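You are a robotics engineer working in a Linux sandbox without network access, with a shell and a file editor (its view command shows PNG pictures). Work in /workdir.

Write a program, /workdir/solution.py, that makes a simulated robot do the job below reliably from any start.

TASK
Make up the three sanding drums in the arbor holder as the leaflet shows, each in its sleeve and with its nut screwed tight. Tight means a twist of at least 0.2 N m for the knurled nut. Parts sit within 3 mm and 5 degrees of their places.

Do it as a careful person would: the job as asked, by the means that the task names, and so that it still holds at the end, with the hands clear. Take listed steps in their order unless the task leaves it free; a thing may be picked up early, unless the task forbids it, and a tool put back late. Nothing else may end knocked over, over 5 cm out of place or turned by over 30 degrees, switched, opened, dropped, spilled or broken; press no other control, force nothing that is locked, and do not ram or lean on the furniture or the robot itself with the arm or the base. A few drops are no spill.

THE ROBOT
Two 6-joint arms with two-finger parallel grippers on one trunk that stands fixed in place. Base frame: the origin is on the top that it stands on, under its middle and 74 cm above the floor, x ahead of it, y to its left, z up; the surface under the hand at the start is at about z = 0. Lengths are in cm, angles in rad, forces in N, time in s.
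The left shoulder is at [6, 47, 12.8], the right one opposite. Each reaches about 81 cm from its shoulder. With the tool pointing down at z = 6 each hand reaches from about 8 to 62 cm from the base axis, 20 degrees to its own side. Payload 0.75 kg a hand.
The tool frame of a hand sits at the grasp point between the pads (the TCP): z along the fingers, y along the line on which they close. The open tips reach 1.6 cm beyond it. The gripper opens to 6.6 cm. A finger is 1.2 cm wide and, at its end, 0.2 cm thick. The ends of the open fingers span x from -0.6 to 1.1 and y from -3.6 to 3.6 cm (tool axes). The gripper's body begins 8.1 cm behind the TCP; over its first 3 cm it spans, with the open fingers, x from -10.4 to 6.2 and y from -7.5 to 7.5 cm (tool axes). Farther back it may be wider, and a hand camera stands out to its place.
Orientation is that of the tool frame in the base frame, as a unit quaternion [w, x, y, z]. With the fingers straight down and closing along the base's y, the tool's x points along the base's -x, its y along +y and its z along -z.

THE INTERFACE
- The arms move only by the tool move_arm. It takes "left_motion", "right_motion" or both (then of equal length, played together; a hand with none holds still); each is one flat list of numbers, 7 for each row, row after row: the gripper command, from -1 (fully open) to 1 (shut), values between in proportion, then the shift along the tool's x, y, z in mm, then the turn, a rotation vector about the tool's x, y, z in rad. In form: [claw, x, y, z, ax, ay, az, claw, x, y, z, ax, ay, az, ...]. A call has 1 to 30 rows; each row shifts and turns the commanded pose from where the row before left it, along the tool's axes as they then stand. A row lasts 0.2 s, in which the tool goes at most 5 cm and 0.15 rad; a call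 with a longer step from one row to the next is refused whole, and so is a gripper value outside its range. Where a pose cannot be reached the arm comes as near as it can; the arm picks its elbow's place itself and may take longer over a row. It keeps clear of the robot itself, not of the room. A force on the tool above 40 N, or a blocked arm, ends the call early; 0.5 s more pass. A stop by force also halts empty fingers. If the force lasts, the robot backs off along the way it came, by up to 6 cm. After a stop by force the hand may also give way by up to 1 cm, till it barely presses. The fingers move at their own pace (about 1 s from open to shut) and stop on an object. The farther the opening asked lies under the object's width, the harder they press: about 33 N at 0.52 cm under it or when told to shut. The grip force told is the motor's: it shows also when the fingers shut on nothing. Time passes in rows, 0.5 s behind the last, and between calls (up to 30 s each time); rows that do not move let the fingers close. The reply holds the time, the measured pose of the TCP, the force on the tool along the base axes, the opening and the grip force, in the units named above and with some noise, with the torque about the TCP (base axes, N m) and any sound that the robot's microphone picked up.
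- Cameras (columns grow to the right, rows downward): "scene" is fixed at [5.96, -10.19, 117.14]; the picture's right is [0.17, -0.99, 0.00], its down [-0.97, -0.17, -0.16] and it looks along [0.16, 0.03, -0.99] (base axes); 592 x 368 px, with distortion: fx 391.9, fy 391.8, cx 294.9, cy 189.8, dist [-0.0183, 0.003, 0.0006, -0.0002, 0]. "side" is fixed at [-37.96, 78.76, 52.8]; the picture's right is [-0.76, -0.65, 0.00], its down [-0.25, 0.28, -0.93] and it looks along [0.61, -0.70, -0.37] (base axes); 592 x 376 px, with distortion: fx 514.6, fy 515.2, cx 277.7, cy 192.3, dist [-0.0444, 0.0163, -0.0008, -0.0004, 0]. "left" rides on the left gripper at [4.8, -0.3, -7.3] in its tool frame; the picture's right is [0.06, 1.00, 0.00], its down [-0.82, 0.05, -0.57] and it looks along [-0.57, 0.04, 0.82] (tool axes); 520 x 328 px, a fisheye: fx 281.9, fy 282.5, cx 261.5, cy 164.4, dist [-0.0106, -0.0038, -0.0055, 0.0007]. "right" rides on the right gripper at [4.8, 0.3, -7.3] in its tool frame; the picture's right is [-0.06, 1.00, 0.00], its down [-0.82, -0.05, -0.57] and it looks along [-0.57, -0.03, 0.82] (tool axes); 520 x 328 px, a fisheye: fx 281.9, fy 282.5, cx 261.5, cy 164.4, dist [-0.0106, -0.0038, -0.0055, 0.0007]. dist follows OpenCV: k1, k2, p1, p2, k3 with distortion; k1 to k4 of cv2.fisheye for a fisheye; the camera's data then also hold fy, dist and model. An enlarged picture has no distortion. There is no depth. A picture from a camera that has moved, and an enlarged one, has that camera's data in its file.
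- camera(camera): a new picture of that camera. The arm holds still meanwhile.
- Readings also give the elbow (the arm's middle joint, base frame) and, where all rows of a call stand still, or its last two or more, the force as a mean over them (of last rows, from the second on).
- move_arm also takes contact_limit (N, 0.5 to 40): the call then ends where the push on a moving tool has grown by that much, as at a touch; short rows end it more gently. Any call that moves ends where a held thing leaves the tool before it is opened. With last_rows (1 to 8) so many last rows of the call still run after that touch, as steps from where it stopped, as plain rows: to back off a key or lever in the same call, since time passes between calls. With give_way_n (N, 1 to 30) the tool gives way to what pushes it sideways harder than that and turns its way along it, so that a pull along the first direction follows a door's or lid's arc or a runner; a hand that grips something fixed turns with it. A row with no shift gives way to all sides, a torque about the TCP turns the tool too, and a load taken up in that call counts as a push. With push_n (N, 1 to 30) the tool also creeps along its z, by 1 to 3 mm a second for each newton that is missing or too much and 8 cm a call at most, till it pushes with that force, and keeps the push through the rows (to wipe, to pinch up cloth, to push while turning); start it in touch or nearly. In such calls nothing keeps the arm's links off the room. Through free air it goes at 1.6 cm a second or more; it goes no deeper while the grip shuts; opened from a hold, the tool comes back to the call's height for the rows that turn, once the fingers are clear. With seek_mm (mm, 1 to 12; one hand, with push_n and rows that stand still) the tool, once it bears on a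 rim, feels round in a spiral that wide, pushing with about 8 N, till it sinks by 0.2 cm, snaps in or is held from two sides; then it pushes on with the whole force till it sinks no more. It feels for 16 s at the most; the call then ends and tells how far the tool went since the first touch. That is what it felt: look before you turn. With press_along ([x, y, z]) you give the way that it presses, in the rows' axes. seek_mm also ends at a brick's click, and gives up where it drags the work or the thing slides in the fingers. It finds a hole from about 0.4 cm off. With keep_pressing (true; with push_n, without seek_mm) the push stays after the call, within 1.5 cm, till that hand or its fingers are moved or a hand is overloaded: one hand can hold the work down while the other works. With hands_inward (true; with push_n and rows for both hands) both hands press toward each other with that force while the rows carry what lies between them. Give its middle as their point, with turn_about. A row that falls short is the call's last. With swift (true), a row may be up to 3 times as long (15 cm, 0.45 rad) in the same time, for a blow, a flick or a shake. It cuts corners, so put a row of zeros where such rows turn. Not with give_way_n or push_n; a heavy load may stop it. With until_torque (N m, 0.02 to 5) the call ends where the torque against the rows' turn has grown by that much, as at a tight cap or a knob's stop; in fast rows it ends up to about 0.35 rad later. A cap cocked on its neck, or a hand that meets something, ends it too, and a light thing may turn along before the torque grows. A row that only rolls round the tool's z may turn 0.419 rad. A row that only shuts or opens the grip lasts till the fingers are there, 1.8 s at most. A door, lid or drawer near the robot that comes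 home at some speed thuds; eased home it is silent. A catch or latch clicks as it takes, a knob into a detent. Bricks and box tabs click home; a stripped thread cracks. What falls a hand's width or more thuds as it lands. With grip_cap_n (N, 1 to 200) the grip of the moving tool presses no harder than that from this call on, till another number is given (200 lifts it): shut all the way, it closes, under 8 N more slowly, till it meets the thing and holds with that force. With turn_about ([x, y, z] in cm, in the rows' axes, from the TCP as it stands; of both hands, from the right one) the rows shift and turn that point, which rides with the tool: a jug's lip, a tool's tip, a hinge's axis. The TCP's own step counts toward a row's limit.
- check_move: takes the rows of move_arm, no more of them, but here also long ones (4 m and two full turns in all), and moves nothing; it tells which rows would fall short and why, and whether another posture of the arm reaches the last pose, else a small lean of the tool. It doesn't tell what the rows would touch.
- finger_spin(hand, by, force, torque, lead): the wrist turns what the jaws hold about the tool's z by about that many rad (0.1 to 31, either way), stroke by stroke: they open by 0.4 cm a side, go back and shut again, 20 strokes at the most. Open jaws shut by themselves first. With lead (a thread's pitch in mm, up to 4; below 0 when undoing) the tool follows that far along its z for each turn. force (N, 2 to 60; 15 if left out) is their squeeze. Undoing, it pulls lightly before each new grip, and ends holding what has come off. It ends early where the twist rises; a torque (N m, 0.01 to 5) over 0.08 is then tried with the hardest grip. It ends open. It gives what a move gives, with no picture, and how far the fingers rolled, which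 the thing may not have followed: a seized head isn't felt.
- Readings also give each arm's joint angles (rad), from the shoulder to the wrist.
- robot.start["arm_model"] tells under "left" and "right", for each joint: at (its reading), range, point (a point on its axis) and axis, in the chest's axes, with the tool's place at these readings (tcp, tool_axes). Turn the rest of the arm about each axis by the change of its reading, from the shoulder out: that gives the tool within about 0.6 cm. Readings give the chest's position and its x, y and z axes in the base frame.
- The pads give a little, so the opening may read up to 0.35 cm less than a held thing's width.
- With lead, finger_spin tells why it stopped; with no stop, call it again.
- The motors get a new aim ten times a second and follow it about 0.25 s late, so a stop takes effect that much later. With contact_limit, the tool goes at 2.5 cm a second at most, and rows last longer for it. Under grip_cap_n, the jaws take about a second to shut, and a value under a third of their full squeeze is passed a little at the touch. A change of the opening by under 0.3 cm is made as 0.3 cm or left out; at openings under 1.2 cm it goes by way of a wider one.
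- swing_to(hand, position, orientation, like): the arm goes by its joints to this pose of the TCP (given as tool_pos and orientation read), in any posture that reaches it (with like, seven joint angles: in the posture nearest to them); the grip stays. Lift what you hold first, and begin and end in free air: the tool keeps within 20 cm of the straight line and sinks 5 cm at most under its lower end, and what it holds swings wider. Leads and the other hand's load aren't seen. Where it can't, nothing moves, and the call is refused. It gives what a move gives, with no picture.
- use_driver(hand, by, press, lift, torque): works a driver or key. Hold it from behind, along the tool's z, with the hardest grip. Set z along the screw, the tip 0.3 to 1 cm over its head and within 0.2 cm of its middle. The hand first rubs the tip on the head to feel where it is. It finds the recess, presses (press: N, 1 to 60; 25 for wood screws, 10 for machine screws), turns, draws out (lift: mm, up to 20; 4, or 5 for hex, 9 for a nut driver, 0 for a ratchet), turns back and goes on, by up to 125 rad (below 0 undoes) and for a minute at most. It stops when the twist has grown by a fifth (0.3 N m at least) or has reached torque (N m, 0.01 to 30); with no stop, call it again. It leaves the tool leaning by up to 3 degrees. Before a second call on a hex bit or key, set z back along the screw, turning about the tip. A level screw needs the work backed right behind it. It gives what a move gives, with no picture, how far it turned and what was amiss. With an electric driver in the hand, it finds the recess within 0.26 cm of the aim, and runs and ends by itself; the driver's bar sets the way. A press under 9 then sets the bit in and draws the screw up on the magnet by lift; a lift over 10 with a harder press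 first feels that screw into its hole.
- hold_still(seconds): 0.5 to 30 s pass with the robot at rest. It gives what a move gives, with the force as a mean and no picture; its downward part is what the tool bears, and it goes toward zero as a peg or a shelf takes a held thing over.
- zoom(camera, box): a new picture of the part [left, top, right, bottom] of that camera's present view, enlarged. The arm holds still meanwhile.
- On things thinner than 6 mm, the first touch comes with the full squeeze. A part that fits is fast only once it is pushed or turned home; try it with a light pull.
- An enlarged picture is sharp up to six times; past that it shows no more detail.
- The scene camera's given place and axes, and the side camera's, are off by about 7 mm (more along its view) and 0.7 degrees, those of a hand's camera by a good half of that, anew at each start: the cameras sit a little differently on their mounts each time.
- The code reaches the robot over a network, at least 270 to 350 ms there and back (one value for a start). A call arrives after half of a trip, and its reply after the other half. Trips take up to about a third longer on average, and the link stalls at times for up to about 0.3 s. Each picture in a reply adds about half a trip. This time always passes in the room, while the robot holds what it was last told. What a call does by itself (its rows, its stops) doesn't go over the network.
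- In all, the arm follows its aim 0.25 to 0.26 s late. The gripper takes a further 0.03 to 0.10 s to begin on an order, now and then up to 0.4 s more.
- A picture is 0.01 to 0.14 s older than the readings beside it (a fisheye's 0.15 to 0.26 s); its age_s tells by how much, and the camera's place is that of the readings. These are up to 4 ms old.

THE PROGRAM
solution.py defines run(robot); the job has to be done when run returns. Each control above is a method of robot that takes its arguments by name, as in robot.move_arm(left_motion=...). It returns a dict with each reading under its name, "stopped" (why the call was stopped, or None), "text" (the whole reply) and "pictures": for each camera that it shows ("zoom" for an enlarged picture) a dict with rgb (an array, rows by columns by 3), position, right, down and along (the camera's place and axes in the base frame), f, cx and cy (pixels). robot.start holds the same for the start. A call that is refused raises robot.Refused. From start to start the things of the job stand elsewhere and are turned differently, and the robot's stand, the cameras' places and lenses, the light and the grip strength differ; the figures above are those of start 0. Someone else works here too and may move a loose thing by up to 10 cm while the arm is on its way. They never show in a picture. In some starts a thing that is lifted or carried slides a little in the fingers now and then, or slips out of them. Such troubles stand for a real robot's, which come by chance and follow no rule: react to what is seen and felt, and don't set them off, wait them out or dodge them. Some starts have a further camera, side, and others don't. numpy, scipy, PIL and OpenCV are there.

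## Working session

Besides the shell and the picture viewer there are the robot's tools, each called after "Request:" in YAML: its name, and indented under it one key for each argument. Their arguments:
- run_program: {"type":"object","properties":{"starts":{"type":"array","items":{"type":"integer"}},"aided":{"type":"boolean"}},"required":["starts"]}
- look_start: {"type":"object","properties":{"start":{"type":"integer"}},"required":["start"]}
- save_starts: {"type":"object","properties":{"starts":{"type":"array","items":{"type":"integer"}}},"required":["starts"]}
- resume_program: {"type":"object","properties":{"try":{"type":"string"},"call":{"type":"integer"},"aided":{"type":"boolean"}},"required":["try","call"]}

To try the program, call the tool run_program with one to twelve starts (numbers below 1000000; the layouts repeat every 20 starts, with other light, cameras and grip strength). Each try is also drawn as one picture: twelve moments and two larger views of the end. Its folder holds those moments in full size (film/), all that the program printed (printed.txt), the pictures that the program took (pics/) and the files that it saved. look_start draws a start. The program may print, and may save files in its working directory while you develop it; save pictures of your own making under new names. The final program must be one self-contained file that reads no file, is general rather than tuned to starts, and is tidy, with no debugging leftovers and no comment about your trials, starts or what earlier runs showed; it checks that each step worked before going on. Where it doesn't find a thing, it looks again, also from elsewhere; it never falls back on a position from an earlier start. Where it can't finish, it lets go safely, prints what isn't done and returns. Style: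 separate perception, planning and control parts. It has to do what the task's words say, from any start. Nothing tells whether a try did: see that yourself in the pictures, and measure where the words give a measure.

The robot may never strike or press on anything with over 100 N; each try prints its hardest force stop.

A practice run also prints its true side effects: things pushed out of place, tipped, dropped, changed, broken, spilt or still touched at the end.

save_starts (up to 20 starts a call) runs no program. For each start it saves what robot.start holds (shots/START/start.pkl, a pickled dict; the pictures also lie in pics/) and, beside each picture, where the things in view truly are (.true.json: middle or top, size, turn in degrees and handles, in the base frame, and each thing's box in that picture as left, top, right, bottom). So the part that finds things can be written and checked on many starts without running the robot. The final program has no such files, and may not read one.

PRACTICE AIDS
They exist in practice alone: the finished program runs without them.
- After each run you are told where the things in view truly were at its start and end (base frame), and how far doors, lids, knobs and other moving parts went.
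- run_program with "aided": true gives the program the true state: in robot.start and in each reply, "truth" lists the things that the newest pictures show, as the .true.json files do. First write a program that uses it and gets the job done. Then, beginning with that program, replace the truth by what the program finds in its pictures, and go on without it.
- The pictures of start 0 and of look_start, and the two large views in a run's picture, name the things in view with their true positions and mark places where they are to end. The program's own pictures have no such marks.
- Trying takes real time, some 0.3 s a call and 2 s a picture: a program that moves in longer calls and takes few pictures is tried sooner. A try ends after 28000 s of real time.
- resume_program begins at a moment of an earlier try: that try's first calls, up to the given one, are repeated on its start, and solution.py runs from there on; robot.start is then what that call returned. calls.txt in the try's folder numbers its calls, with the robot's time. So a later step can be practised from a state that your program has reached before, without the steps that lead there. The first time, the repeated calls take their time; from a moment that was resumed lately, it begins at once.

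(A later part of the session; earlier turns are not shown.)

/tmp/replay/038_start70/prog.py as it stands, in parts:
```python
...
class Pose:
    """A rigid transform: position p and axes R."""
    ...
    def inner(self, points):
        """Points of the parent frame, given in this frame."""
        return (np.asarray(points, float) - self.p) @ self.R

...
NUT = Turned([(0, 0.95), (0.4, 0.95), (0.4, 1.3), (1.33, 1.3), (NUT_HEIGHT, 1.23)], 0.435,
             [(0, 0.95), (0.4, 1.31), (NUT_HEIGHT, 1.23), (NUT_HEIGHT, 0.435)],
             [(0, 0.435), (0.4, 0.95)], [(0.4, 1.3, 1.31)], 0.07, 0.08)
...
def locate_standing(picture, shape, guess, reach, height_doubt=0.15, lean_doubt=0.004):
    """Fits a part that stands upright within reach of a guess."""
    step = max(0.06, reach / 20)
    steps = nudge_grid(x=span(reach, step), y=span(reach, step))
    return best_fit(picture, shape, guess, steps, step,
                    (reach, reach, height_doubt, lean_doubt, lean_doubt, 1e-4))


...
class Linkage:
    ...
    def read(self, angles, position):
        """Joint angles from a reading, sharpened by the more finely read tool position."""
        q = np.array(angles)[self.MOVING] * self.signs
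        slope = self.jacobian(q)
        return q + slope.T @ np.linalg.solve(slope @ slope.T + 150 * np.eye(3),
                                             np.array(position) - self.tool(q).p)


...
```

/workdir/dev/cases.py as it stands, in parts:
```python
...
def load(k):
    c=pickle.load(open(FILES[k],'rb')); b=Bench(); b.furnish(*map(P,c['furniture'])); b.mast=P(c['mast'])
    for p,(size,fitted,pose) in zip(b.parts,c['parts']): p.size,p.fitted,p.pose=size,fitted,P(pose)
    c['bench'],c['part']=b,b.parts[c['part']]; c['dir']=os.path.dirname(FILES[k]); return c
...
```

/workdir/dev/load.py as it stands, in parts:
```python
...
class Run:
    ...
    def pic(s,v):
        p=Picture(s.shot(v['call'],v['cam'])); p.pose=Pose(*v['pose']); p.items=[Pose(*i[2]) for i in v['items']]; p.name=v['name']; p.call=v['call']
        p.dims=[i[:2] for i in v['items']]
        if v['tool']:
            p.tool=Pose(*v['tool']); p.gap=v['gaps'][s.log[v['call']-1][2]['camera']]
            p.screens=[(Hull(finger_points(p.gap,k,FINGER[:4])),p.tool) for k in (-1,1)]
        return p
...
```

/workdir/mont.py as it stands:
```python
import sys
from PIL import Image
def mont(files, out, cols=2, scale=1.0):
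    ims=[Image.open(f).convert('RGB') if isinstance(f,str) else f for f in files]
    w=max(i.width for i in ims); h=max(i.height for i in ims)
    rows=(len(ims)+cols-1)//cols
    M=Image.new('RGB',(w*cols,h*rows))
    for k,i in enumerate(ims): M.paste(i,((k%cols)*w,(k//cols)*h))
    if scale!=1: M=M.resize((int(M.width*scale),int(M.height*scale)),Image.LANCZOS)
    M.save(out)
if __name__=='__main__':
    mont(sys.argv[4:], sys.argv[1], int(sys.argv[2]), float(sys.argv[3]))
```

```bash
cd /workdir && python3 mont.py /tmp/m.png 3 0.8 runs/040_start95/v1164_*.jpg runs/040_start95/v1166_*.jpg runs/040_start95/v1205_*.jpg runs/034_start55/v1035_*.jpg runs/034_start55/v1040_*.jpg runs/034_start55/v1049_*.jpg && echo ok; cat dev/load.py | head -40
```

```text
ok
import glob,sys,pickle
from PIL import Image
sys.path.insert(0,'/workdir'); from mont import mont
def trace(*a,**k): pass
for _f in sorted(glob.glob('/workdir/src/*.py')): exec(compile(open(_f).read(),_f,'exec'))
np.set_printoptions(precision=2,suppress=True,linewidth=180)
def overlay(pic,items,sc=1,crop=None):
    im=cv2.resize(np.clip(pic.colours,0,255).astype(np.uint8),None,fx=sc,fy=sc,interpolation=cv2.INTER_CUBIC)
    for shape,pose in items:
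        o=visible_outline(pic,shape,pose)
        if not len(o.cue): continue
        e,n,f=match_edges(pic,pose,o,2); px=pic.project(pose.outer(o.points)); f&=np.linalg.norm(e-px,axis=1)<1.0
        for p,k in zip(px,f):
            x,y=((p+.5)*sc).astype(int); im[y:y+2,x:x+2]=(0,255,0) if k else (255,0,0)
    im=Image.fromarray(im)
    return im.crop(crop) if crop else im
def picture_files(d,log):
    fs=sorted((f for f in glob.glob(d+'/pics/*.png') if not f.split('/')[-1].startswith('000_')),key=lambda f:int(f.split('/')[-1].split('_')[0]))
    want=[(k+1,c) for k,e in enumerate(log) for c,p in e[3].get('pictures',{}).items() if 'file' not in p]
    old={(k+1,c):p['file'] for k,e in enumerate(log) for c,p in e[3].get('pictures',{}).items() if 'file' in p}
    return {**old,**dict(zip(want,fs[len(fs)-len(want):]))}
class Run:
    def __init__(s,name):
        s.dir=sorted(glob.glob(f'/workdir/runs/{name}'))[-1]; s.start,s.log=pickle.load(open(s.dir+'/log.pkl','rb'))
        try: s.views=pickle.load(open(s.dir+'/views.pkl','rb'))
        except FileNotFoundError: s.views=[]
        s.files=picture_files(s.dir,s.log)
    def shot(s,call,cam=None):
        ps=s.log[call-1][3]['pictures']; cam=cam or list(ps)[0]
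        return dict(ps[cam],rgb=np.array(Image.open(s.files[call,cam]).convert('RGB')))
    def pic(s,v):
        p=Picture(s.shot(v['call'],v['cam'])); p.pose=Pose(*v['pose']); p.items=[Pose(*i[2]) for i in v['items']]; p.name=v['name']; p.call=v['call']
        p.dims=[i[:2] for i in v['items']]
        if v['tool']:
            p.tool=Pose(*v['tool']); p.gap=v['gaps'][s.log[v['call']-1][2]['camera']]
            p.screens=[(Hull(finger_points(p.gap,k,FINGER[:4])),p.tool) for k in (-1,1)]
        return p
    def pics(s,*names): return [s.pic(v) for v in s.views if v['name'] in names]
```

View /tmp/m.png

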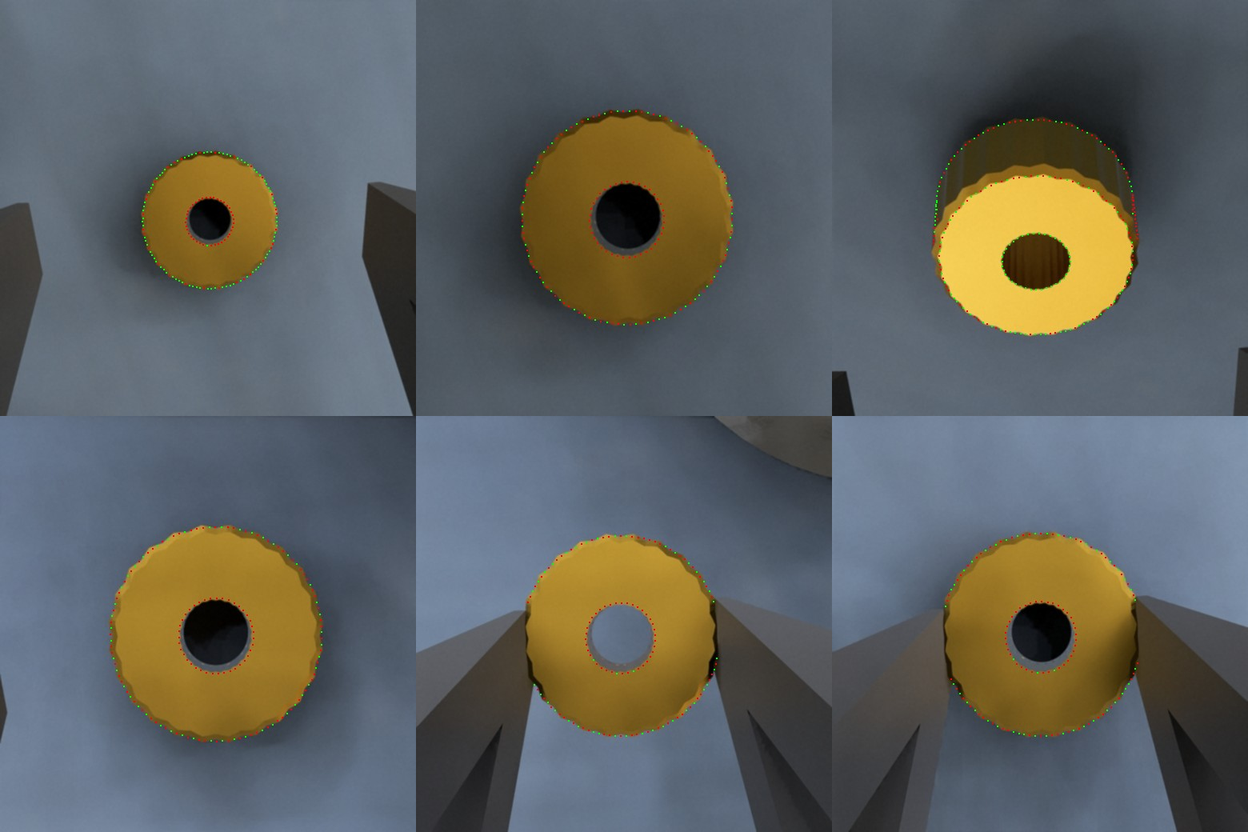

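```bash
cd /workdir && cat > dev/t50.py <<'EOF'
exec(open('/workdir/dev/load.py').read())
import copy
alt=copy.copy(NUT); alt.rings=[(0,0.95),(0.4,1.31),(1.33,1.3),(1.4,0.435)]
rows=[]
for d in sorted(glob.glob('/workdir/runs/034_*')+glob.glob('/workdir/runs/038_*')+glob.glob('/workdir/runs/040_*')):
    r=Run(d.split('/')[-1])
    for v in r.views:
        if v['name']!='sight' or abs(v['items'][0][0]-1.4)>0.01: continue
        pose=Pose(*v['items'][0][2])
        if pose.tilt>0.1 or abs(pose.p[2])>1.2: continue
        eye=pose.inner(v['pose'][0]); ang=math.degrees(math.atan2(math.hypot(*eye[:2]),eye[2]-1.4))
        if ang>34 and np.random.rand()>0.3: continue
        p=r.pic(v); g=Pose(pose.p*(1,1,0))
        f=[locate_standing(p,s,g,0.6,0.3) for s in (NUT,alt)]
        if f[0].support>0.5: rows.append((ang,np.linalg.norm(eye),f[0].pose.p[2],f[1].pose.p[2],f[0].support,f[1].support))
A=np.array(rows)
for lo in range(0,70,5):
    B=A[(A[:,0]>=lo)&(A[:,0]<lo+5)]
    if len(B): print(lo,len(B),B.mean(0),B.std(0)[2:4])
EOF
timeout 560 python3 dev/t50.py
```

```text
0 19 [ 2.35 14.87  0.5   0.02  0.83  0.98] [0.18 0.05]
5 4 [ 9.03 15.13  0.18 -0.05  0.76  0.9 ] [0.03 0.02]
10 1 [10.82 13.74  0.09 -0.11  0.72  0.85] [0. 0.]
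15 168 [18.03 15.43  0.04 -0.03  0.83  0.93] [0.07 0.05]
20 115 [21.55 13.93  0.04 -0.03  0.86  0.94] [0.07 0.05]
25 13 [27.87 14.02 -0.03 -0.05  0.89  0.92] [0.05 0.05]
30 7 [31.64 14.72  0.01 -0.02  0.91  0.94] [0.02 0.02]
35 1 [37.26 13.9  -0.01 -0.03  0.91  0.97] [0. 0.]
40 1 [40.63 13.77  0.06  0.06  0.9   0.97] [0. 0.]
```

```bash
cd /workdir && ls && wc -l src/*.py && cat build.py
```

```text
build.py
cases
dev
mont.py
o.sh
pics
runs
shots
solution.py
src
src_028
src_030
src_034
src_038
src_039
src_old1
src_old2
start0
sum.sh
   133 src/a_base.py
   385 src/b_shapes.py
   335 src/c_vision.py
   143 src/d_arm.py
   210 src/e_survey.py
   359 src/f_plan.py
   251 src/g_hand.py
   576 src/h_job.py
  2392 total
"""build.py final | dev [experiment.py]: joins src/*.py into solution.py"""
import sys,glob,re,ast,os
mode=sys.argv[1]
text='\n'.join(open(f).read().rstrip('\n')+'\n\n' for f in sorted(glob.glob('/workdir/'+os.environ.get('SRC','src')+'/*.py'))).rstrip('\n')+'\n'
if mode=='final':
    tree=ast.parse(text); drop=set()
    for n in ast.walk(tree):
        if isinstance(n,ast.Expr) and isinstance(n.value,ast.Call) and getattr(n.value.func,'id','') in('trace','draw'):
            drop|=set(range(n.lineno,n.end_lineno+1))
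    text=''.join(l for k,l in enumerate(text.splitlines(True),1) if k not in drop)
    ast.parse(text)
else:
    for f in sys.argv[2:]: text+='\n\n'+open(f).read()
    text+='\n\n'+open('/workdir/dev/harness.py').read()
open('/workdir/solution.py','w').write(text)
print(len(text.splitlines()),'lines')
```

```bash
cd /workdir && cat src/h_job.py | sed -n 1,420p
```

```text
# ======================================================================================
# Control: looking for things
# ======================================================================================

class Lookout:
    """Takes the pictures that show what stands on the table."""

    def __init__(self, robot, bench, hands):
        self.robot, self.bench, self.hands = robot, bench, hands
        self.correction, self.first_tiles = 0.0, []

    def overhead(self, box=None):
        """A picture of the scene camera, whole or enlarged."""
        if box is None:
            picture = Picture(self.robot.camera(camera='scene')['pictures']['scene'])
        else:
            picture = Picture(self.robot.zoom(camera='scene', box=box)['pictures']['zoom'])
        picture.pose = picture.given.raised(self.correction)
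        return picture

    def tiles(self):
        return [self.overhead(box) for box in tile_boxes(self.overhead())]

    def measure(self, scene, block, guess, height_doubt):
        """The pose of a block that was roughly found, or None if it isn't there."""
        if guess is None:
            return None
        picture = self.overhead(scene.box_round(guess.outer(block_points(block.low, block.high)), 15))
        fit = locate_block(picture, block, guess, height_doubt)
        trace('block', fit.pose, fit.found, fit.expected)
        draw('block', picture, [(block, fit.pose)])
        return fit.pose if fit.support > 0.4 else None

    def survey(self):
        """Finds the holder, which also tells the height of the table, then all else."""
        scene = self.overhead()
        holder = self.measure(scene, HOLDER, find_furniture(scene)[0], 2.0)
        if holder is None:
            raise Trouble('the holder does not show')
        self.correction -= holder.p[2]
        scene.pose = scene.given.raised(self.correction)
        _, rack, leaflet = find_furniture(scene)
        rack = self.measure(scene, RACK, rack, 0.01)
        if rack is None or leaflet is None:
            raise Trouble('the rack or the leaflet does not show')
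        self.bench.furnish(holder.raised(-holder.p[2]), rack, leaflet)
        self.first_tiles = self.tiles()
        note_standing([sighting for tile in self.first_tiles for sighting in standing_sightings(tile, self.bench)],
                      self.bench)

    def visit(self, target, count):
        """Takes the nearer hand that can to so many views of a place, and yields it at each."""
        for hand in sorted(self.hands, key=lambda hand: np.linalg.norm(hand.linkage.shoulder - target)):
            postures = hand.planner.lookouts(target, count)
            for posture in postures:
                make_way(self.hands, hand)
                hand.set_fingers(FULL_GAP)
                hand.travel_by_joints(posture)
                yield hand
            if postures:
                return

    def inspect(self, target):
        """The (certainty, part, pose) of missing parts that seem to be at a place, in a berth or anyhow."""
        pictures, top = [], max(4.0, *self.bench.levels(target))
        for hand in self.visit(target, 3):
            sightings = berthed_sightings(hand.look_round(target, 7, 8), self.bench)
            if sightings:
                return sightings
            pictures.append(hand.look_round(target, 6, top))
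        return loose_sightings(pictures, target, self.bench)

    def sweep(self):
        """Looks all over the table for missing parts that stand upright; then again, also from aside."""
        for count in (1, 2):
            for target in all_places(self.bench):
                for hand in self.visit(target, count):
                    picture = hand.look_round(target, 8, 4)
                    note_standing(standing_sightings(picture, self.bench), self.bench)
                    draw('sweep', picture, [(p.shape, p.pose) for p in self.bench.parts if p.pose])
                    if not self.bench.missing():
                        return
        raise Impasse(f'the {self.bench.missing()[0]} is nowhere to be seen')

    def search(self):
        """Finds a missing part with the hands' cameras, at the likely places first."""
        make_way(self.hands, None)
        best = (0.0, None, None)
        for target in likely_places(self.bench, changed_spots(self.first_tiles, self.tiles(), self.bench)):
            best = max([best, *self.inspect(target)], key=lambda sighting: sighting[0])
            trace('inspected', target, *best)
            if best[0] > 0.6:
                break
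        if best[0] > 0.48:
            self.bench.note(*best[1:])
        else:
            self.sweep()


def make_way(hands, worker):
    """Parks all hands but the one that is to work."""
    for hand in hands:
        if hand is not worker:
            hand.park()


# ======================================================================================
# Control: taking and fitting a part
# ======================================================================================

WRIST_REACH = 2.6


class Carry:
    """Takes one part with one hand and puts it in a berth."""

    AIM_OFFSETS = [UP * 0] * 2 + [rot_z(0.4 * math.pi * k) @ (0.22, 0, 0) for k in range(5)]

    def __init__(self, hand, part, grip):
        self.hand, self.planner, self.bench = hand, hand.planner, hand.bench
        self.part, self.grip = part, grip
        self.origin, self.origin_yaw = None, None
        self.turn_scores, self.failed_turns = np.zeros(len(SHANK_TURNS)), []

    @property
    def turn(self):
        """How a held arbor's hexagon is turned; while it is hidden, the guess farthest from those that failed."""
        apart = np.min([np.abs(wrap(SHANK_TURNS - turn, math.pi / 3)) for turn in self.failed_turns] or [0], axis=0)
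        return SHANK_TURNS[np.argmax(self.turn_scores + 0.01 * apart)]

    def sight(self, reach):
        """Finds the part anew with the hand's camera; a fallen one, if the leaning hand has it in view."""
        part = self.part
        picture = self.hand.look_at(part, reach + 0.5)
        if part.fallen:
            picture.screens += self.bench.blocks()
            if share_in_sight(picture, part.shape, part.pose) < 0.45:
                return
            fit = locate_fallen(picture, part.shape, part.pose, reach)
        else:
            fit = locate_standing(picture, part.shape, part.pose, reach, 0.3)
        trace('sight', part, fit.pose, 'moved', fit.pose.p - part.pose.p, fit.found, fit.expected)
        draw('sight', picture, [(part.shape, fit.pose)])
        if fit.support < (0.3 if part.fallen else 0.5):
            part.lose(part.pose.outer(part.shape.middle))
            raise Trouble(f'the {part} is not where it was')
        self.bench.note(part, fit.pose)
        if part.fitted:
            raise Trouble(f'the {part} has slid home by itself')

    def pick(self):
        hand, part, grip = self.hand, self.part, self.grip
        yaw = self.planner.pickups(part, grip, part.pose)[0][1]
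        rise = grip.headroom(part.shape, part.pose) + 2.5

        def grasp():
            return grip.tool(part.pose, yaw)

        for lookout in self.planner.lookouts(part.pose.outer(part.shape.middle), 1) if part.fallen else ():
            hand.set_fingers(FULL_GAP)
            hand.travel_by_joints(lookout)
            self.sight(1.5)
        hand.travel(grasp().raised(max(rise + 1, 6.5 - grip.height)))
        hand.set_fingers(grip.opening(part))
        self.sight(2.0)
        hand.settle(grasp().raised(rise), grip.pad, 0.15, 0.5)
        self.sight(0.6)
        hand.glide(grasp().raised(0.3))
        hand.settle(grasp(), grip.pad, 0.1, 0.15)
        hand.shut(GRIP_FORCES[part.kind])
        trace('gap', hand.gap, 'width', grasp_width(part))
        if not self.holding():
            part.lose(part.pose.p)
            raise Trouble(f'the fingers missed the {part}')
        self.origin, self.origin_yaw = Berth(part.pose, self.bench.depth_of(part)), yaw
        stance = hand.pose.inverse() @ part.pose
        hand.load, hand.hold = part, Pose(stance.p * (1, 0, 1), rot_y(math.atan2(stance.R[0, 2], stance.R[2, 2])))
        hand.rise(max(3.0, self.origin.depth + 2.0))
        self.check_hold()

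    def holding(self):
        return abs(self.hand.gap - grasp_width(self.part) + 0.1) < 0.45

    def check_hold(self):
        """Measures how the part sits in the fingers, and how an arbor's hexagon is turned."""
        hand, part, views = self.hand, self.part, []
        if not self.holding():
            raise Trouble(f'the {part} has left the fingers')
        shape = Squashed(part.shape, (hand.gap + 0.075) / grasp_width(part)) if part.kind == 'drum' else part.shape
        for width, margin in ((1.0, 1.1), (3.0, 2.8)):
            picture = hand.look_at(part, margin, hand.pose @ hand.hold)
            fit = locate_held(picture, shape, picture.tool @ hand.hold, hand.hold.inner(FINGERTIPS)[2], width)
            views.append((certainty(picture, shape, fit, 0.4), picture, fit.pose))
            trace('hold', part, (picture.tool @ hand.hold).step_to(fit.pose) * [10, 10, 10, 57, 57, 57], fit.found, fit.expected, views[-1][0], 'gap', hand.gap)
            draw('hold', picture, [(shape, fit.pose)])
            if views[-1][0] > (0.78 if part.kind == 'arbor' else 0.66):
                break
        sureness, picture, pose = max(views, key=lambda view: view[0])
        if sureness < 0.45:
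            raise Trouble(f'the {part} is not in the fingers as it should be')
        hand.hold = picture.tool.inverse() @ pose
        if part.kind == 'arbor' and pose.p[2] > HOLDER_TOP:
            self.turn_scores = 0.5 * self.turn_scores + shank_scores(picture, pose)
            trace('   turn', math.degrees(self.turn), self.turn_scores.max(), np.median(self.turn_scores))

    def tool_for(self, berth, yaw):
        """The tool's pose that puts the part in a berth, at a yaw or, for a hexagonal hole, near it."""
        if self.part.kind == 'arbor' and berth.size:
            yaw += wrap(berth.pose.yaw - yaw - self.turn, math.pi / 3)
        return turned_to(berth.pose, yaw) @ self.hand.hold.inverse()

    def lower(self, goal, depth, unloaded):
        """Lowers the part until it is seated, bears on something or has gone far against a drag.

        Until it has entered its berth it is steered; from then on, the berth guides it.
        """
        hand, tip = self.hand, self.hand.hold.p
        heights, dragged = [], 0.0
        for _ in range(60):
            miss = hand.miss(goal, tip)
            height, push = miss[2], hand.force[2] - unloaded
            trace('   lower', miss * 10 - (0, 0, depth * 10), 'F', hand.force)
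            dragged += heights[-1] - height if heights and push > 4 else 0.0
            heights.append(height)
            stuck = len(heights) > 3 and heights[-4] - height < 0.08
            astray = np.linalg.norm(miss[:2]) > 0.45
            if push > (3.2 if stuck or astray or height < 0.1 else 8.0) or dragged > 0.8 or height < -0.25:
                return
            here = goal.raised(height)
            guided = height < depth - 0.4
            step = 0.8 if guided and height > 1.0 and push < 4 else 0.25
            way = hand.joints(here.raised(-step)) - hand.joints(here)
            if not guided and push < 4:
                way += 0.6 * (hand.joints(here) - hand.q)
            hand.nudge(way)

    def line_up(self, berth, yaw):
        """Brings the part to just over its berth."""
        hand = self.hand
        hand.travel(self.tool_for(berth, yaw).raised(berth.depth + 2.0))
        self.check_hold()
        if berth.size:
            hand.sight_holder()
        goal = self.tool_for(berth, yaw)
        hand.settle(goal.raised(berth.depth + 1.6), hand.hold.p, 0.15, 0.4)
        hand.glide(goal.raised(berth.depth + 0.7))

    def push_home(self, berth, yaw):
        """Lowers the part into its berth, also if it slides in the fingers; gives the height that is left."""
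        hand = self.hand
        unloaded = hand.force[2]
        for _ in range(4):
            with suppress(Trouble):
                self.lower(self.tool_for(berth, yaw), berth.depth, unloaded)
            self.check_hold()
            left = berth.height_of(hand.pose @ hand.hold)
            trace('left', left)
            if not SEAT_PLAY < left < berth.depth - 0.3:
                break
        return left

    def put(self, berth, yaw):
        """Gets the part into its berth; a sleeve, at least so far that it slides on by its weight."""
        play = berth.depth - 1.6 if self.part.kind == 'sleeve' else SEAT_PLAY
        for offset in self.AIM_OFFSETS:
            aim = replace(berth, pose=berth.pose.shifted(offset))
            self.line_up(aim, yaw)
            left = self.push_home(aim, yaw)
            if left < (play if berth.depth else TABLE_PLAY):
                return
            self.failed_turns.append(self.turn)
            trace('MISSED', left)
            draw('missed', self.hand.look_at(self.part, 2.5, self.hand.pose @ self.hand.hold), [])
            self.hand.rise(berth.depth + 2.5 - left)
        raise Trouble(f'the {self.part} does not go in')

    def release(self):
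        hand, part = self.hand, self.part
        hand.relax()
        self.bench.note(part, hand.pose @ hand.hold)
        hand.load = hand.hold = None
        hand.set_fingers(self.grip.opening(part))
        hand.rise(self.grip.headroom(part.shape, part.pose) + 3.5)

    def check_seat(self, berth):
        part = self.part
        picture = self.hand.look(np.r_[berth.pose.outer(part.shape.surface), part.pose.outer(part.shape.surface)],
                                 1.0, [part])
        fit = locate_in_berth(picture, part.shape, berth)
        trace('seated', part, berth.pose.step_to(fit.pose) * [10, 10, 10, 57, 57, 57], fit.found, fit.expected)
        draw('seated', picture, [(part.shape, fit.pose)])
        part.lose(berth.pose.p)
        if certainty(picture, part.shape, fit, 0.4) > 0.55 and shows_its_colour(picture, part, fit.pose):
            self.bench.note(part, fit.pose)
        if not part.fitted:
            raise Trouble(f'the {part} is not on its seat')

    def deliver(self, berth, yaw):
        hand, part = self.hand, self.part
        turning = part.fallen
        self.put(berth, yaw)
        if part.kind == 'nut' and berth.size:
            hand.shut()
            hand.roll(WRIST_REACH - hand.aim[5])
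        self.release()
        if berth.size:
            return self.check_seat(berth)
        part.mishaps = []
        if turning:
            part.lose(berth.pose.p)
        else:
            part.pose = berth.pose
            self.sight(0.8)

    def give_back(self):
        """Takes the part back to where it stood, however it now sits in the fingers."""
        hand, origin = self.hand, self.origin
        self.part.pose = hand.pose @ hand.hold
        hand.relax()
        hand.rise(self.bench.depth_of(self.part) + 2.0)
        goal = self.tool_for(origin, self.origin_yaw)
        hand.travel(goal.raised(origin.depth + 3.0))
        hand.glide(goal.raised(origin.depth + 2.0))
        self.lower(goal, origin.depth, hand.force[2])

    def abandon(self):
        """After a mishap, sets down a part that is still held: where it stood, or else on the spot."""
        hand, part = self.hand, self.part
        part.mishaps.append((hand.side, self.grip))
        if hand.load is None:
            return
        draw('trouble', hand.glance(), [])
        if self.holding():
            try:
                self.give_back()
            except Trouble:
                with suppress(Trouble):
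                    self.lower(hand.pose.raised(-(hand.pose @ hand.hold).p[2]), 0.0, hand.force[2])
        part.lose((hand.pose @ hand.hold).p, self.origin.pose.outer(part.shape.middle))


class Screwing:
    """Runs a nut down its thread by strokes of the wrist, and tightens it."""

    OPENING = 4.4
    SNUG, SEATED, ENOUGH, AMPLE = 0.11, 0.14, 0.21, 0.3     # twists, N m
    WRENCHINGS = ((0.6, 0.0, 0.2), (1.0, 0.15, 0.12))       # sideways push (cm), its bearing, step of the turn

    def __init__(self, hand, nut, yaw):
        self.hand, self.nut, self.yaw = hand, nut, yaw
        self.seat, self.pad = hand.bench.seat('nut', nut.size), SCREWING_GRIP.pad
        self.idle_twists, self.heights, self.resisted = [], [], False

    def grasp(self, yaw):
        return SCREWING_GRIP.tool(Pose(self.nut.pose.p + UP * 0.08), yaw)

    def measure(self):
        """Finds the nut anew; gives its height over its seat."""
        hand, nut = self.hand, self.nut
        picture = hand.look_at(nut, 1.0)
        fit = locate_standing(picture, NUT, turned_to(nut.pose, 0), 0.25, 0.3, 0.02)
        trace('   nut', self.seat.inner(fit.pose.p) * 10, fit.pose.tilt, fit.support, 'tool', self.seat.inner(hand.pose.p) * 10, 'idle', hand.twist)
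        draw('spun', picture, [(NUT, fit.pose)])
        if fit.support < 0.4 or not shows_its_colour(picture, nut, fit.pose):
            nut.lose(nut.pose.p)
            raise Trouble('a nut does not show on its arbor')
        nut.pose = fit.pose
        return self.seat.inner(nut.pose.p)[2]

    def wind_back(self):
        """Turns the open hand back, and feels the friction of the wrist itself."""
        hand = self.hand
        hand.roll(-WRIST_REACH - 0.15 - hand.aim[5])
        hand.roll(0.15)
        self.idle_twists.append(hand.twist)

    def come_down(self):
        hand = self.hand
        hand.travel(self.grasp(self.yaw).raised(3.5))
        hand.set_fingers(self.OPENING)
        self.wind_back()
        self.measure()
        hand.settle(self.grasp(hand.pose.yaw).raised(2.0), self.pad, 0.17, 0.4)

    def take_hold(self):
        hand = self.hand
        hand.settle(self.grasp(hand.pose.yaw), self.pad, 0.17, 0.17)
        self.heights.append(self.measure())
        hand.shut()
        if abs(hand.gap - 2 * NUT.radius + 0.1) > 0.35:
            raise Trouble(f'the fingers missed the {self.nut}')

    def let_go(self):
        """Opens the fingers and turns back; a hand that has slid aside goes up first."""
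        hand = self.hand
        slid = self.sliding()
        hand.set_fingers(self.OPENING)
        hand.relax()
        if slid or self.sliding():
            hand.rise(3.5)
            self.come_down()
        else:
            self.wind_back()

    def sliding(self):
        return self.hand.adrift or abs(self.hand.pose.inner(self.nut.pose.p)[0] - self.pad[0]) > 0.55

    def turn(self, angle):
        """Turns the nut; gives the twist about its axis."""
        hand = self.hand
        hand.roll(angle)
        lever = (hand.pose.p - self.nut.pose.p) / 100
        twist = hand.twist - np.median(self.idle_twists) + np.cross(lever, hand.force)[2]
        trace('   roll', hand.q[5], 'twist', twist, 'F', hand.force, 'gap', hand.gap, hand.pose.inner(self.nut.pose.p))
        return 0.0 if hand.stopped else twist

    def stroke(self):
        """One turn of the wrist, fast while the nut sinks and is well above its seat; True if it resists."""
        hand, twists = self.hand, [0.0, 0.0]
        hand.lean(-0.15 * UP)
```

```bash
cd /workdir && sed -n 420,580p src/h_job.py
```

```text
        hand.lean(-0.15 * UP)
        sinking = not self.resisted and (len(self.heights) < 3 or self.heights[-1] < self.heights[-2] - 0.04)
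        free_end = hand.aim[5] + sinking * (self.heights[-1] - 0.22) / THREAD_LEAD * 2 * math.pi
        while hand.aim[5] < WRIST_REACH - 0.1 and not self.sliding():
            step = 0.15 if twists[-1] > self.SNUG else np.clip(free_end - hand.aim[5], 0.3, 1.9)
            twists.append(self.turn(min(step, WRIST_REACH - hand.aim[5])))
            if min(twists[-2:]) > self.SNUG:
                self.resisted = True
                return True
        return False

    def wrench(self, push, bearing, step):
        """Turns the seated nut hard; gives the twist that was reached.

        A sideways push keeps the arbor's hexagon from riding round in its hole.
        """
        hand, twists = self.hand, [0.0, 0.0]
        hand.lean(hand.pose.R @ rot_z(bearing) @ (0, push, 0) - 0.15 * UP)
        for _ in range(round(1.2 / step)):
            if min(twists[-2:]) < 0.33 and not self.sliding():
                twists.append(self.turn(step))
        return max(twists)

    def wrenched_enough(self, twists):
        """Whether the twist was ample twice; a weak grip slips before that, and gains a little with each go."""
        return len(twists) >= 18 or (len(twists) >= 3 and twists[-2] > self.AMPLE - 0.004 * len(twists))

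    def run(self):
        self.come_down()
        seated, twists = False, []
        for count in range(40):
            self.take_hold()
            if seated:
                twist = self.wrench(*self.WRENCHINGS[count % 2])
                seated = max([twist, *twists]) > self.ENOUGH or twist > self.SEATED
                twists = sorted([*twists, twist]) if seated else twists
            else:
                seated = self.stroke()
            if self.wrenched_enough(twists):
                break
            self.let_go()
        self.hand.set_fingers(self.OPENING)
        self.hand.relax()
        self.hand.rise(4.5)
        trace('SCREWED', np.array(twists), np.array(self.heights[-3:]))
        if len(twists) < 2 or twists[-2] < self.ENOUGH or np.median(self.heights[-3:]) > 0.3:
            raise Trouble(f'the {self.nut} does not screw home')
        self.nut.tight = True


# ======================================================================================
# Control: the job
# ======================================================================================

class Job:
    """Works through the leaflet's steps, and picks up again after a mishap."""

    PATIENCE, MOST_STEPS = 14, 70

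    def __init__(self, robot):
        self.bench = Bench()
        self.hands = {side: Hand(robot, side, self.bench) for side in SIDES}
        self.planners = {side: hand.planner for side, hand in self.hands.items()}
        self.lookout = Lookout(robot, self.bench, list(self.hands.values()))
        self.ready = False

    def prepare(self):
        if not self.bench.furniture:
            for hand in self.hands.values():
                hand.fold()
            self.lookout.survey()
        for side in SIDES:
            self.worker(side).calibrate()
        feet = [hand.calibration.foot(hand.calibration.values).p for hand in self.hands.values()]
        self.bench.mast, self.ready = Pose(np.mean(feet, axis=0) * (1, 1, 0)), True

    def slack_nuts(self):
        """The fitted nuts that are not yet tight, those that gave the least trouble first."""
        return sorted((part for part in self.bench.parts if part.kind == 'nut' and part.fitted and not part.tight),
                      key=lambda nut: len(nut.mishaps))

    def undone(self):
        return ([f'the {size} {kind} is not fitted' for kind in KINDS for size in self.bench.lacking(kind)]
                + [f'the {nut} is not tight' for nut in self.slack_nuts()])

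    def worker(self, side):
        make_way(self.hands.values(), self.hands[side])
        return self.hands[side]

    def carry_out(self, errand):
        trace('=====', errand.part, errand.berth.size or errand.berth.pose, errand.side, errand.grip.pitch, errand.cost)
        carry = Carry(self.worker(errand.side), errand.part, errand.grip)
        try:
            carry.pick()
            carry.deliver(errand.berth, errand.yaw)
        except Trouble:
            carry.abandon()
            raise

    def tighten(self, nut):
        ways = [(cost + 0.6 * nut.mishaps.count(side), side, yaw) for side, planner in self.planners.items()
                for cost, yaw in planner.placings(nut, SCREWING_GRIP, self.bench.berth('nut', nut.size))]
        if not ways:
            raise Impasse(f'the {nut} is out of reach')
        _, side, yaw = min(ways)
        trace('===== tighten', nut, side)
        nut.mishaps.append(side)
        Screwing(self.worker(side), nut, yaw).run()

    def step(self):
        """Does what is due next."""
        bench, slack = self.bench, self.slack_nuts()
        lacking = [kind for kind in KINDS if bench.lacking(kind)]
        if not self.ready:
            self.prepare()
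        elif bench.missing():
            self.lookout.search()
        elif slack and not (lacking and slack[0].mishaps):
            self.tighten(slack[0])
        else:
            self.carry_out(choose_errand(self.planners, bench, lacking[0]))

    def withdraw(self):
        for hand in self.hands.values():
            with suppress(Trouble):
                hand.withdraw()

    def work(self):
        troubles = 0
        for _ in range(self.MOST_STEPS):
            if not self.undone():
                return
            try:
                self.step()
            except Trouble as trouble:
                trace('TROUBLE', trouble)
                print(f'Mishap: {trouble}.')
                troubles += 1
                self.withdraw()
                if troubles > self.PATIENCE:
                    raise Impasse(trouble) from trouble

    def finish(self):
        """Takes both hands clear of the work."""
        for hand in self.hands.values():
            with suppress(Trouble):
                hand.park()


def run(robot):
    job = Job(robot)
    try:
        job.work()
    except Impasse as impasse:
        print(f'Stopped: {impasse}.')
    job.finish()
    print('Not done: ' + ', '.join(job.undone()) if job.undone() else 'The three sanding drums are made up.')
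```

```bash
cd /workdir && cat src/g_hand.py
```

```text
# ======================================================================================
# Control: one arm
# ======================================================================================

def droop(q):
    """How far the command lies from joints that stand at rest under the arm's weight."""
    return np.array([0, -0.017 - 0.017 * q[1], -0.006, 0, -0.004, 0])


def friction(q):
    """How much farther the command must lead each joint to keep it moving."""
    return np.array([0.005, 0.0098 + 0.008 * q[1], 0.009, 0.003, 0.003, 0.006])


def command_for(q, way=0.0):
    """The command that brings the joints to q when they come this way."""
    return q + droop(q) + friction(q) * np.tanh(way / 0.01)


class Hand:
    """Drives one arm.  'q' holds its joints as read, 'aim' as commanded."""

    def __init__(self, robot, side, bench):
        self.robot, self.side, self.bench = robot, side, bench
        self.linkage = Linkage(robot.start, side)
        self.lens = Picture(robot.start['pictures'][side])
        self.note(robot.start)
        mount = self.linkage.tool(self.q).inverse() @ self.lens.given
        self.calibration = Calibration(self.linkage, mount)
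        self.planner = Planner(self.calibration, bench)
        self.aim, self.adrift, self.claw = command_for(self.q), True, -1.0
        self.home = self.planner.folded(0.55 * np.sign(self.linkage.shoulder[1]))
        self.load, self.hold = None, None

    def note(self, reply):
        self.angles = reply[f'{self.side}_joint angles']
        self.q = self.linkage.read(self.angles, reply[f'{self.side}_tool_pos'])
        self.force = np.array(reply[f'{self.side}_contact_force'])
        self.twist = reply[f'{self.side}_wrist_torque'][2]
        self.gap = reply[f'{self.side}_finger_gap']
        self.stopped = reply['stopped'] or ('fell short' if 'out of reach' in reply['text'] else '')

    @property
    def pose(self):
        return self.calibration.tool(self.q)

    def rows_to(self, start, end, pace):
        """Rows along the straight way between two sets of joint angles."""
        count = 1
        while True:
            poses = [self.linkage.tool(start + (end - start) * k / count) for k in range(count + 1)]
            steps = np.array([a.step_to(b) for a, b in zip(poses, poses[1:])])
            excess = max(np.linalg.norm(steps[:, :3], axis=1).max() / pace,
                         np.linalg.norm(steps[:, 3:], axis=1).max() / 0.13)
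            if excess <= 1:
                return [[self.claw, *(step[:3] * 10), *step[3:]] for step in steps]
            count = max(count + 1, int(count * excess))

    def send(self, rows, **options):
        """Plays rows; False if they were stopped or fell short."""
        for first in range(0, len(rows), 30):
            motion = {f'{self.side}_motion': np.ravel(rows[first:first + 30]).tolist()}
            self.note(self.robot.move_arm(**motion, **options))
            if self.stopped:
                self.aim, self.adrift = command_for(self.q), True
                return False
        return True

    def drive(self, aims, pace=3.5):
        """Commands the joints through the aims, at a pace in cm per row."""
        rows = []
        for aim in aims:
            rows += self.rows_to(self.aim, aim, pace)
            self.aim = aim
        return self.send(rows)

    def go(self, aims, pace):
        """Drives through aims that must be reached."""
        if not self.drive(aims, pace):
            raise Trouble(f'the {self.side} arm {self.stopped}')

    def anchor(self):
        """Makes sure, in free air, that the robot's commanded pose is the one kept here."""
        tool = self.linkage.tool(self.aim)
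        quaternion = np.roll(Rotation.from_matrix(tool.R).as_quat(), 1)
        try:
            self.note(self.robot.swing_to(hand=self.side, position=tool.p.tolist(),
                                          orientation=quaternion.tolist(), like=list(self.angles)))
            self.adrift = bool(self.stopped)
        except self.robot.Refused:
            self.adrift = True

    def fold(self):
        """Draws the hand in from where it starts and swings it out of the way."""
        self.drive([command_for(self.planner.folded(self.q[0])), command_for(self.home)])
        self.anchor()

    def travel_by_joints(self, goal, without=()):
        load = self.load and self.hold.outer(self.load.shape.surface)
        waypoints = self.planner.way(self.q, goal, self.gap, [self.load, *without], load)
        if waypoints is None:
            raise Trouble(f'no clear way for the {self.side} arm')
        if self.adrift:
            self.anchor()
        aims = [command_for(b, 0.7 * (b - a)) for a, b in zip([self.q, *waypoints], waypoints)]
        self.go(aims, 2.5 if self.load else 4.0)

    def travel(self, tool, without=()):
        self.travel_by_joints(self.joints(tool), without)

    def park(self):
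        if np.abs(self.q - self.home).max() > 0.1:
            self.travel_by_joints(self.home)
            self.anchor()

    def joints(self, tool):
        q = self.calibration.joints(tool)
        if q is None:
            raise Trouble(f'a pose is beyond the {self.side} arm')
        return q

    def slack(self, way, share=1.0):
        """The command's lead over the joints at rest, with the friction taken up for a move this way."""
        slack, sign = self.aim - command_for(self.q), np.sign(way)
        lacking = np.maximum(0.0, share * friction(self.q) - sign * slack)
        return slack + sign * lacking * np.clip(np.abs(way) / 0.002 - 0.5, 0, 1)

    def glide(self, end, pace=1.0):
        """Moves straight to a pose, with all joints breaking loose together."""
        start = self.pose
        count = int(np.linalg.norm(end.p - start.p) / 1.5) + 1
        path = [self.q] + [self.joints(start.towards(end, (k + 1) / count)) for k in range(count)]
        slack = self.slack(path[1] - path[0])
        self.go([command_for(q) + slack for q in path], pace)

    def rise(self, height):
        """Goes straight up by this height, or as far as the arm reaches."""
        for step in np.arange(height, 0, -0.5):
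            if self.calibration.joints(self.pose.raised(step + 1.0)) is not None:
                return self.glide(self.pose.raised(step))

    def withdraw(self):
        """Lets go and comes up out of the work."""
        if np.abs(self.q - self.home).max() > 0.1:
            self.relax()
            if self.claw == 1:
                self.set_fingers(self.gap + 1.8)
            self.load = self.hold = None
            self.rise(13.5 - self.pose.p[2])
            self.anchor()

    def nudge(self, way, pace=0.5):
        """Moves the joints by a little."""
        self.go([command_for(self.q + way) + self.slack(way, 0.7)], pace)

    def lean(self, shift):
        """Presses on what the hand holds, by aiming so far beyond where it is."""
        self.nudge(self.joints(self.pose.shifted(shift)) - self.q)

    def roll(self, angle):
        """Turns the last joint alone."""
        count = int(abs(angle) / 0.4) + 1
        self.aim = self.aim + np.eye(6)[5] * angle
        self.send([[self.claw, 0, 0, 0, 0, 0, angle / count]] * count)

    def relax(self):
        """Takes back the command to where the arm stands."""
        self.drive([command_for(self.q)], 0.5)

    def miss(self, tool, tip):
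        """How far a point of the tool is from where a pose would put it."""
        return self.pose.outer(tip) - tool.outer(tip)

    def settle(self, tool, tip, across, along=0.2, rounds=10):
        """Corrects the command until the tip is within these distances, across and along the vertical."""
        for _ in range(rounds):
            miss = self.miss(tool, tip)
            if np.linalg.norm(miss[:2]) < across and abs(miss[2]) < along:
                break
            error = self.joints(tool) - self.q
            self.nudge(error - np.clip(0.3 * error, -0.003, 0.003), 1.0)
        trace('  settle', _, self.miss(tool, tip) * 10)
        if np.linalg.norm(self.miss(tool, tip)) > along + 0.5:
            raise Trouble(f'the {self.side} hand does not get to its place')

    def set_fingers(self, gap):
        self.claw = 1 - 2 * min(gap, FULL_GAP) / FULL_GAP
        self.send([[self.claw, 0, 0, 0, 0, 0, 0]])

    def shut(self, force=200):
        self.claw = 1.0
        self.send([[self.claw, 0, 0, 0, 0, 0, 0]] * 3, grip_cap_n=force)

    def develop(self, shot, without):
        """A picture of the hand's camera, with its true pose and what blocks its view."""
        picture = Picture(shot)
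        picture.joints = self.calibration.joints_of(picture)
        picture.tool = self.calibration.tool(picture.joints)
        picture.pose = self.calibration.camera(picture.joints)
        picture.screens = [(Hull(finger_points(self.gap, side, FINGER[:4])), picture.tool) for side in (-1, 1)]
        for part in self.bench.parts:
            pose = picture.tool @ self.hold if part is self.load else part.pose
            if pose and part not in without and np.linalg.norm(pose.p - picture.pose.p) < 40:
                picture.screens.append((part.shape, pose))
        return picture

    def glance(self, without=()):
        return self.develop(self.robot.camera(camera=self.side)['pictures'][self.side], without)

    def look(self, points, margin, without=()):
        """An enlarged picture of some points and a margin (cm) round them."""
        self.lens.pose = self.calibration.camera(self.q)
        box = self.lens.box_round(points, margin * self.lens.scale_at(points).max())
        return self.develop(self.robot.zoom(camera=self.side, box=box)['pictures']['zoom'], without)

    def look_at(self, part, margin, pose=None):
        return self.look((pose or part.pose).outer(part.shape.surface), margin, [part])

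    def look_round(self, place, reach, height):
        """An enlarged picture of the table within reach of a place, and up to a height over it."""
        return self.look(place + block_points((-reach, -reach, -place[2]), (reach, reach, height), 8), 1.0)

    def sight_holder(self):
        """Improves the calibration by one more view of the holder."""
        picture, holder = self.glance(), self.bench.holder
        spread = self.calibration.spread_of(picture.joints, holder) + np.diag([0.03] * 3 + [0.002] * 3) ** 2
        doubt = math.sqrt(np.trace(spread[:3, :3]) + 100 * np.trace(spread[3:, 3:]))
        reaches = [r for r in (3, 2, 1.2, 0.7, 0.4, 0.2) if r < 3 * doubt] + [0.15, 0.05, 0.05]
        fit = fit_shape([picture], HOLDER, holder, spread, reaches)
        trace('  holder', doubt, holder.step_to(fit.pose) * [10, 10, 10, 57, 57, 57], fit.found, fit.expected)
        draw('holder', picture, [(HOLDER, fit.pose)])
        if fit.found > 40 and fit.support > 0.5:
            self.calibration.add_view(picture.joints, holder, fit)

    def calibrate(self):
        """Views the holder from the postures about which least is known."""
        views = self.planner.calibration_views()

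        def doubt(q):
            spread = self.calibration.spread_of(q, self.bench.holder)
            return np.linalg.slogdet(spread + np.diag([0.02] * 3 + [0.001] * 3) ** 2)[1]

        while views and len(self.calibration.views) < 10:
            order = [doubt(q) for q in views] if self.calibration.views else [0]
            view = views.pop(int(np.argmax(order)))
            if self.planner.way(self.q, view, self.gap):
                self.travel_by_joints(view)
                self.sight_holder()
        trace('calibration', self.side, self.calibration.values[:3], np.degrees(self.calibration.values[3:12]), self.calibration.values[12:15], 'sd', np.sqrt(np.diag(self.calibration.covariance))[12:15] * 10)
        if len(self.calibration.views) < 6:
            raise Trouble(f'the {self.side} camera does not make out the holder')
```

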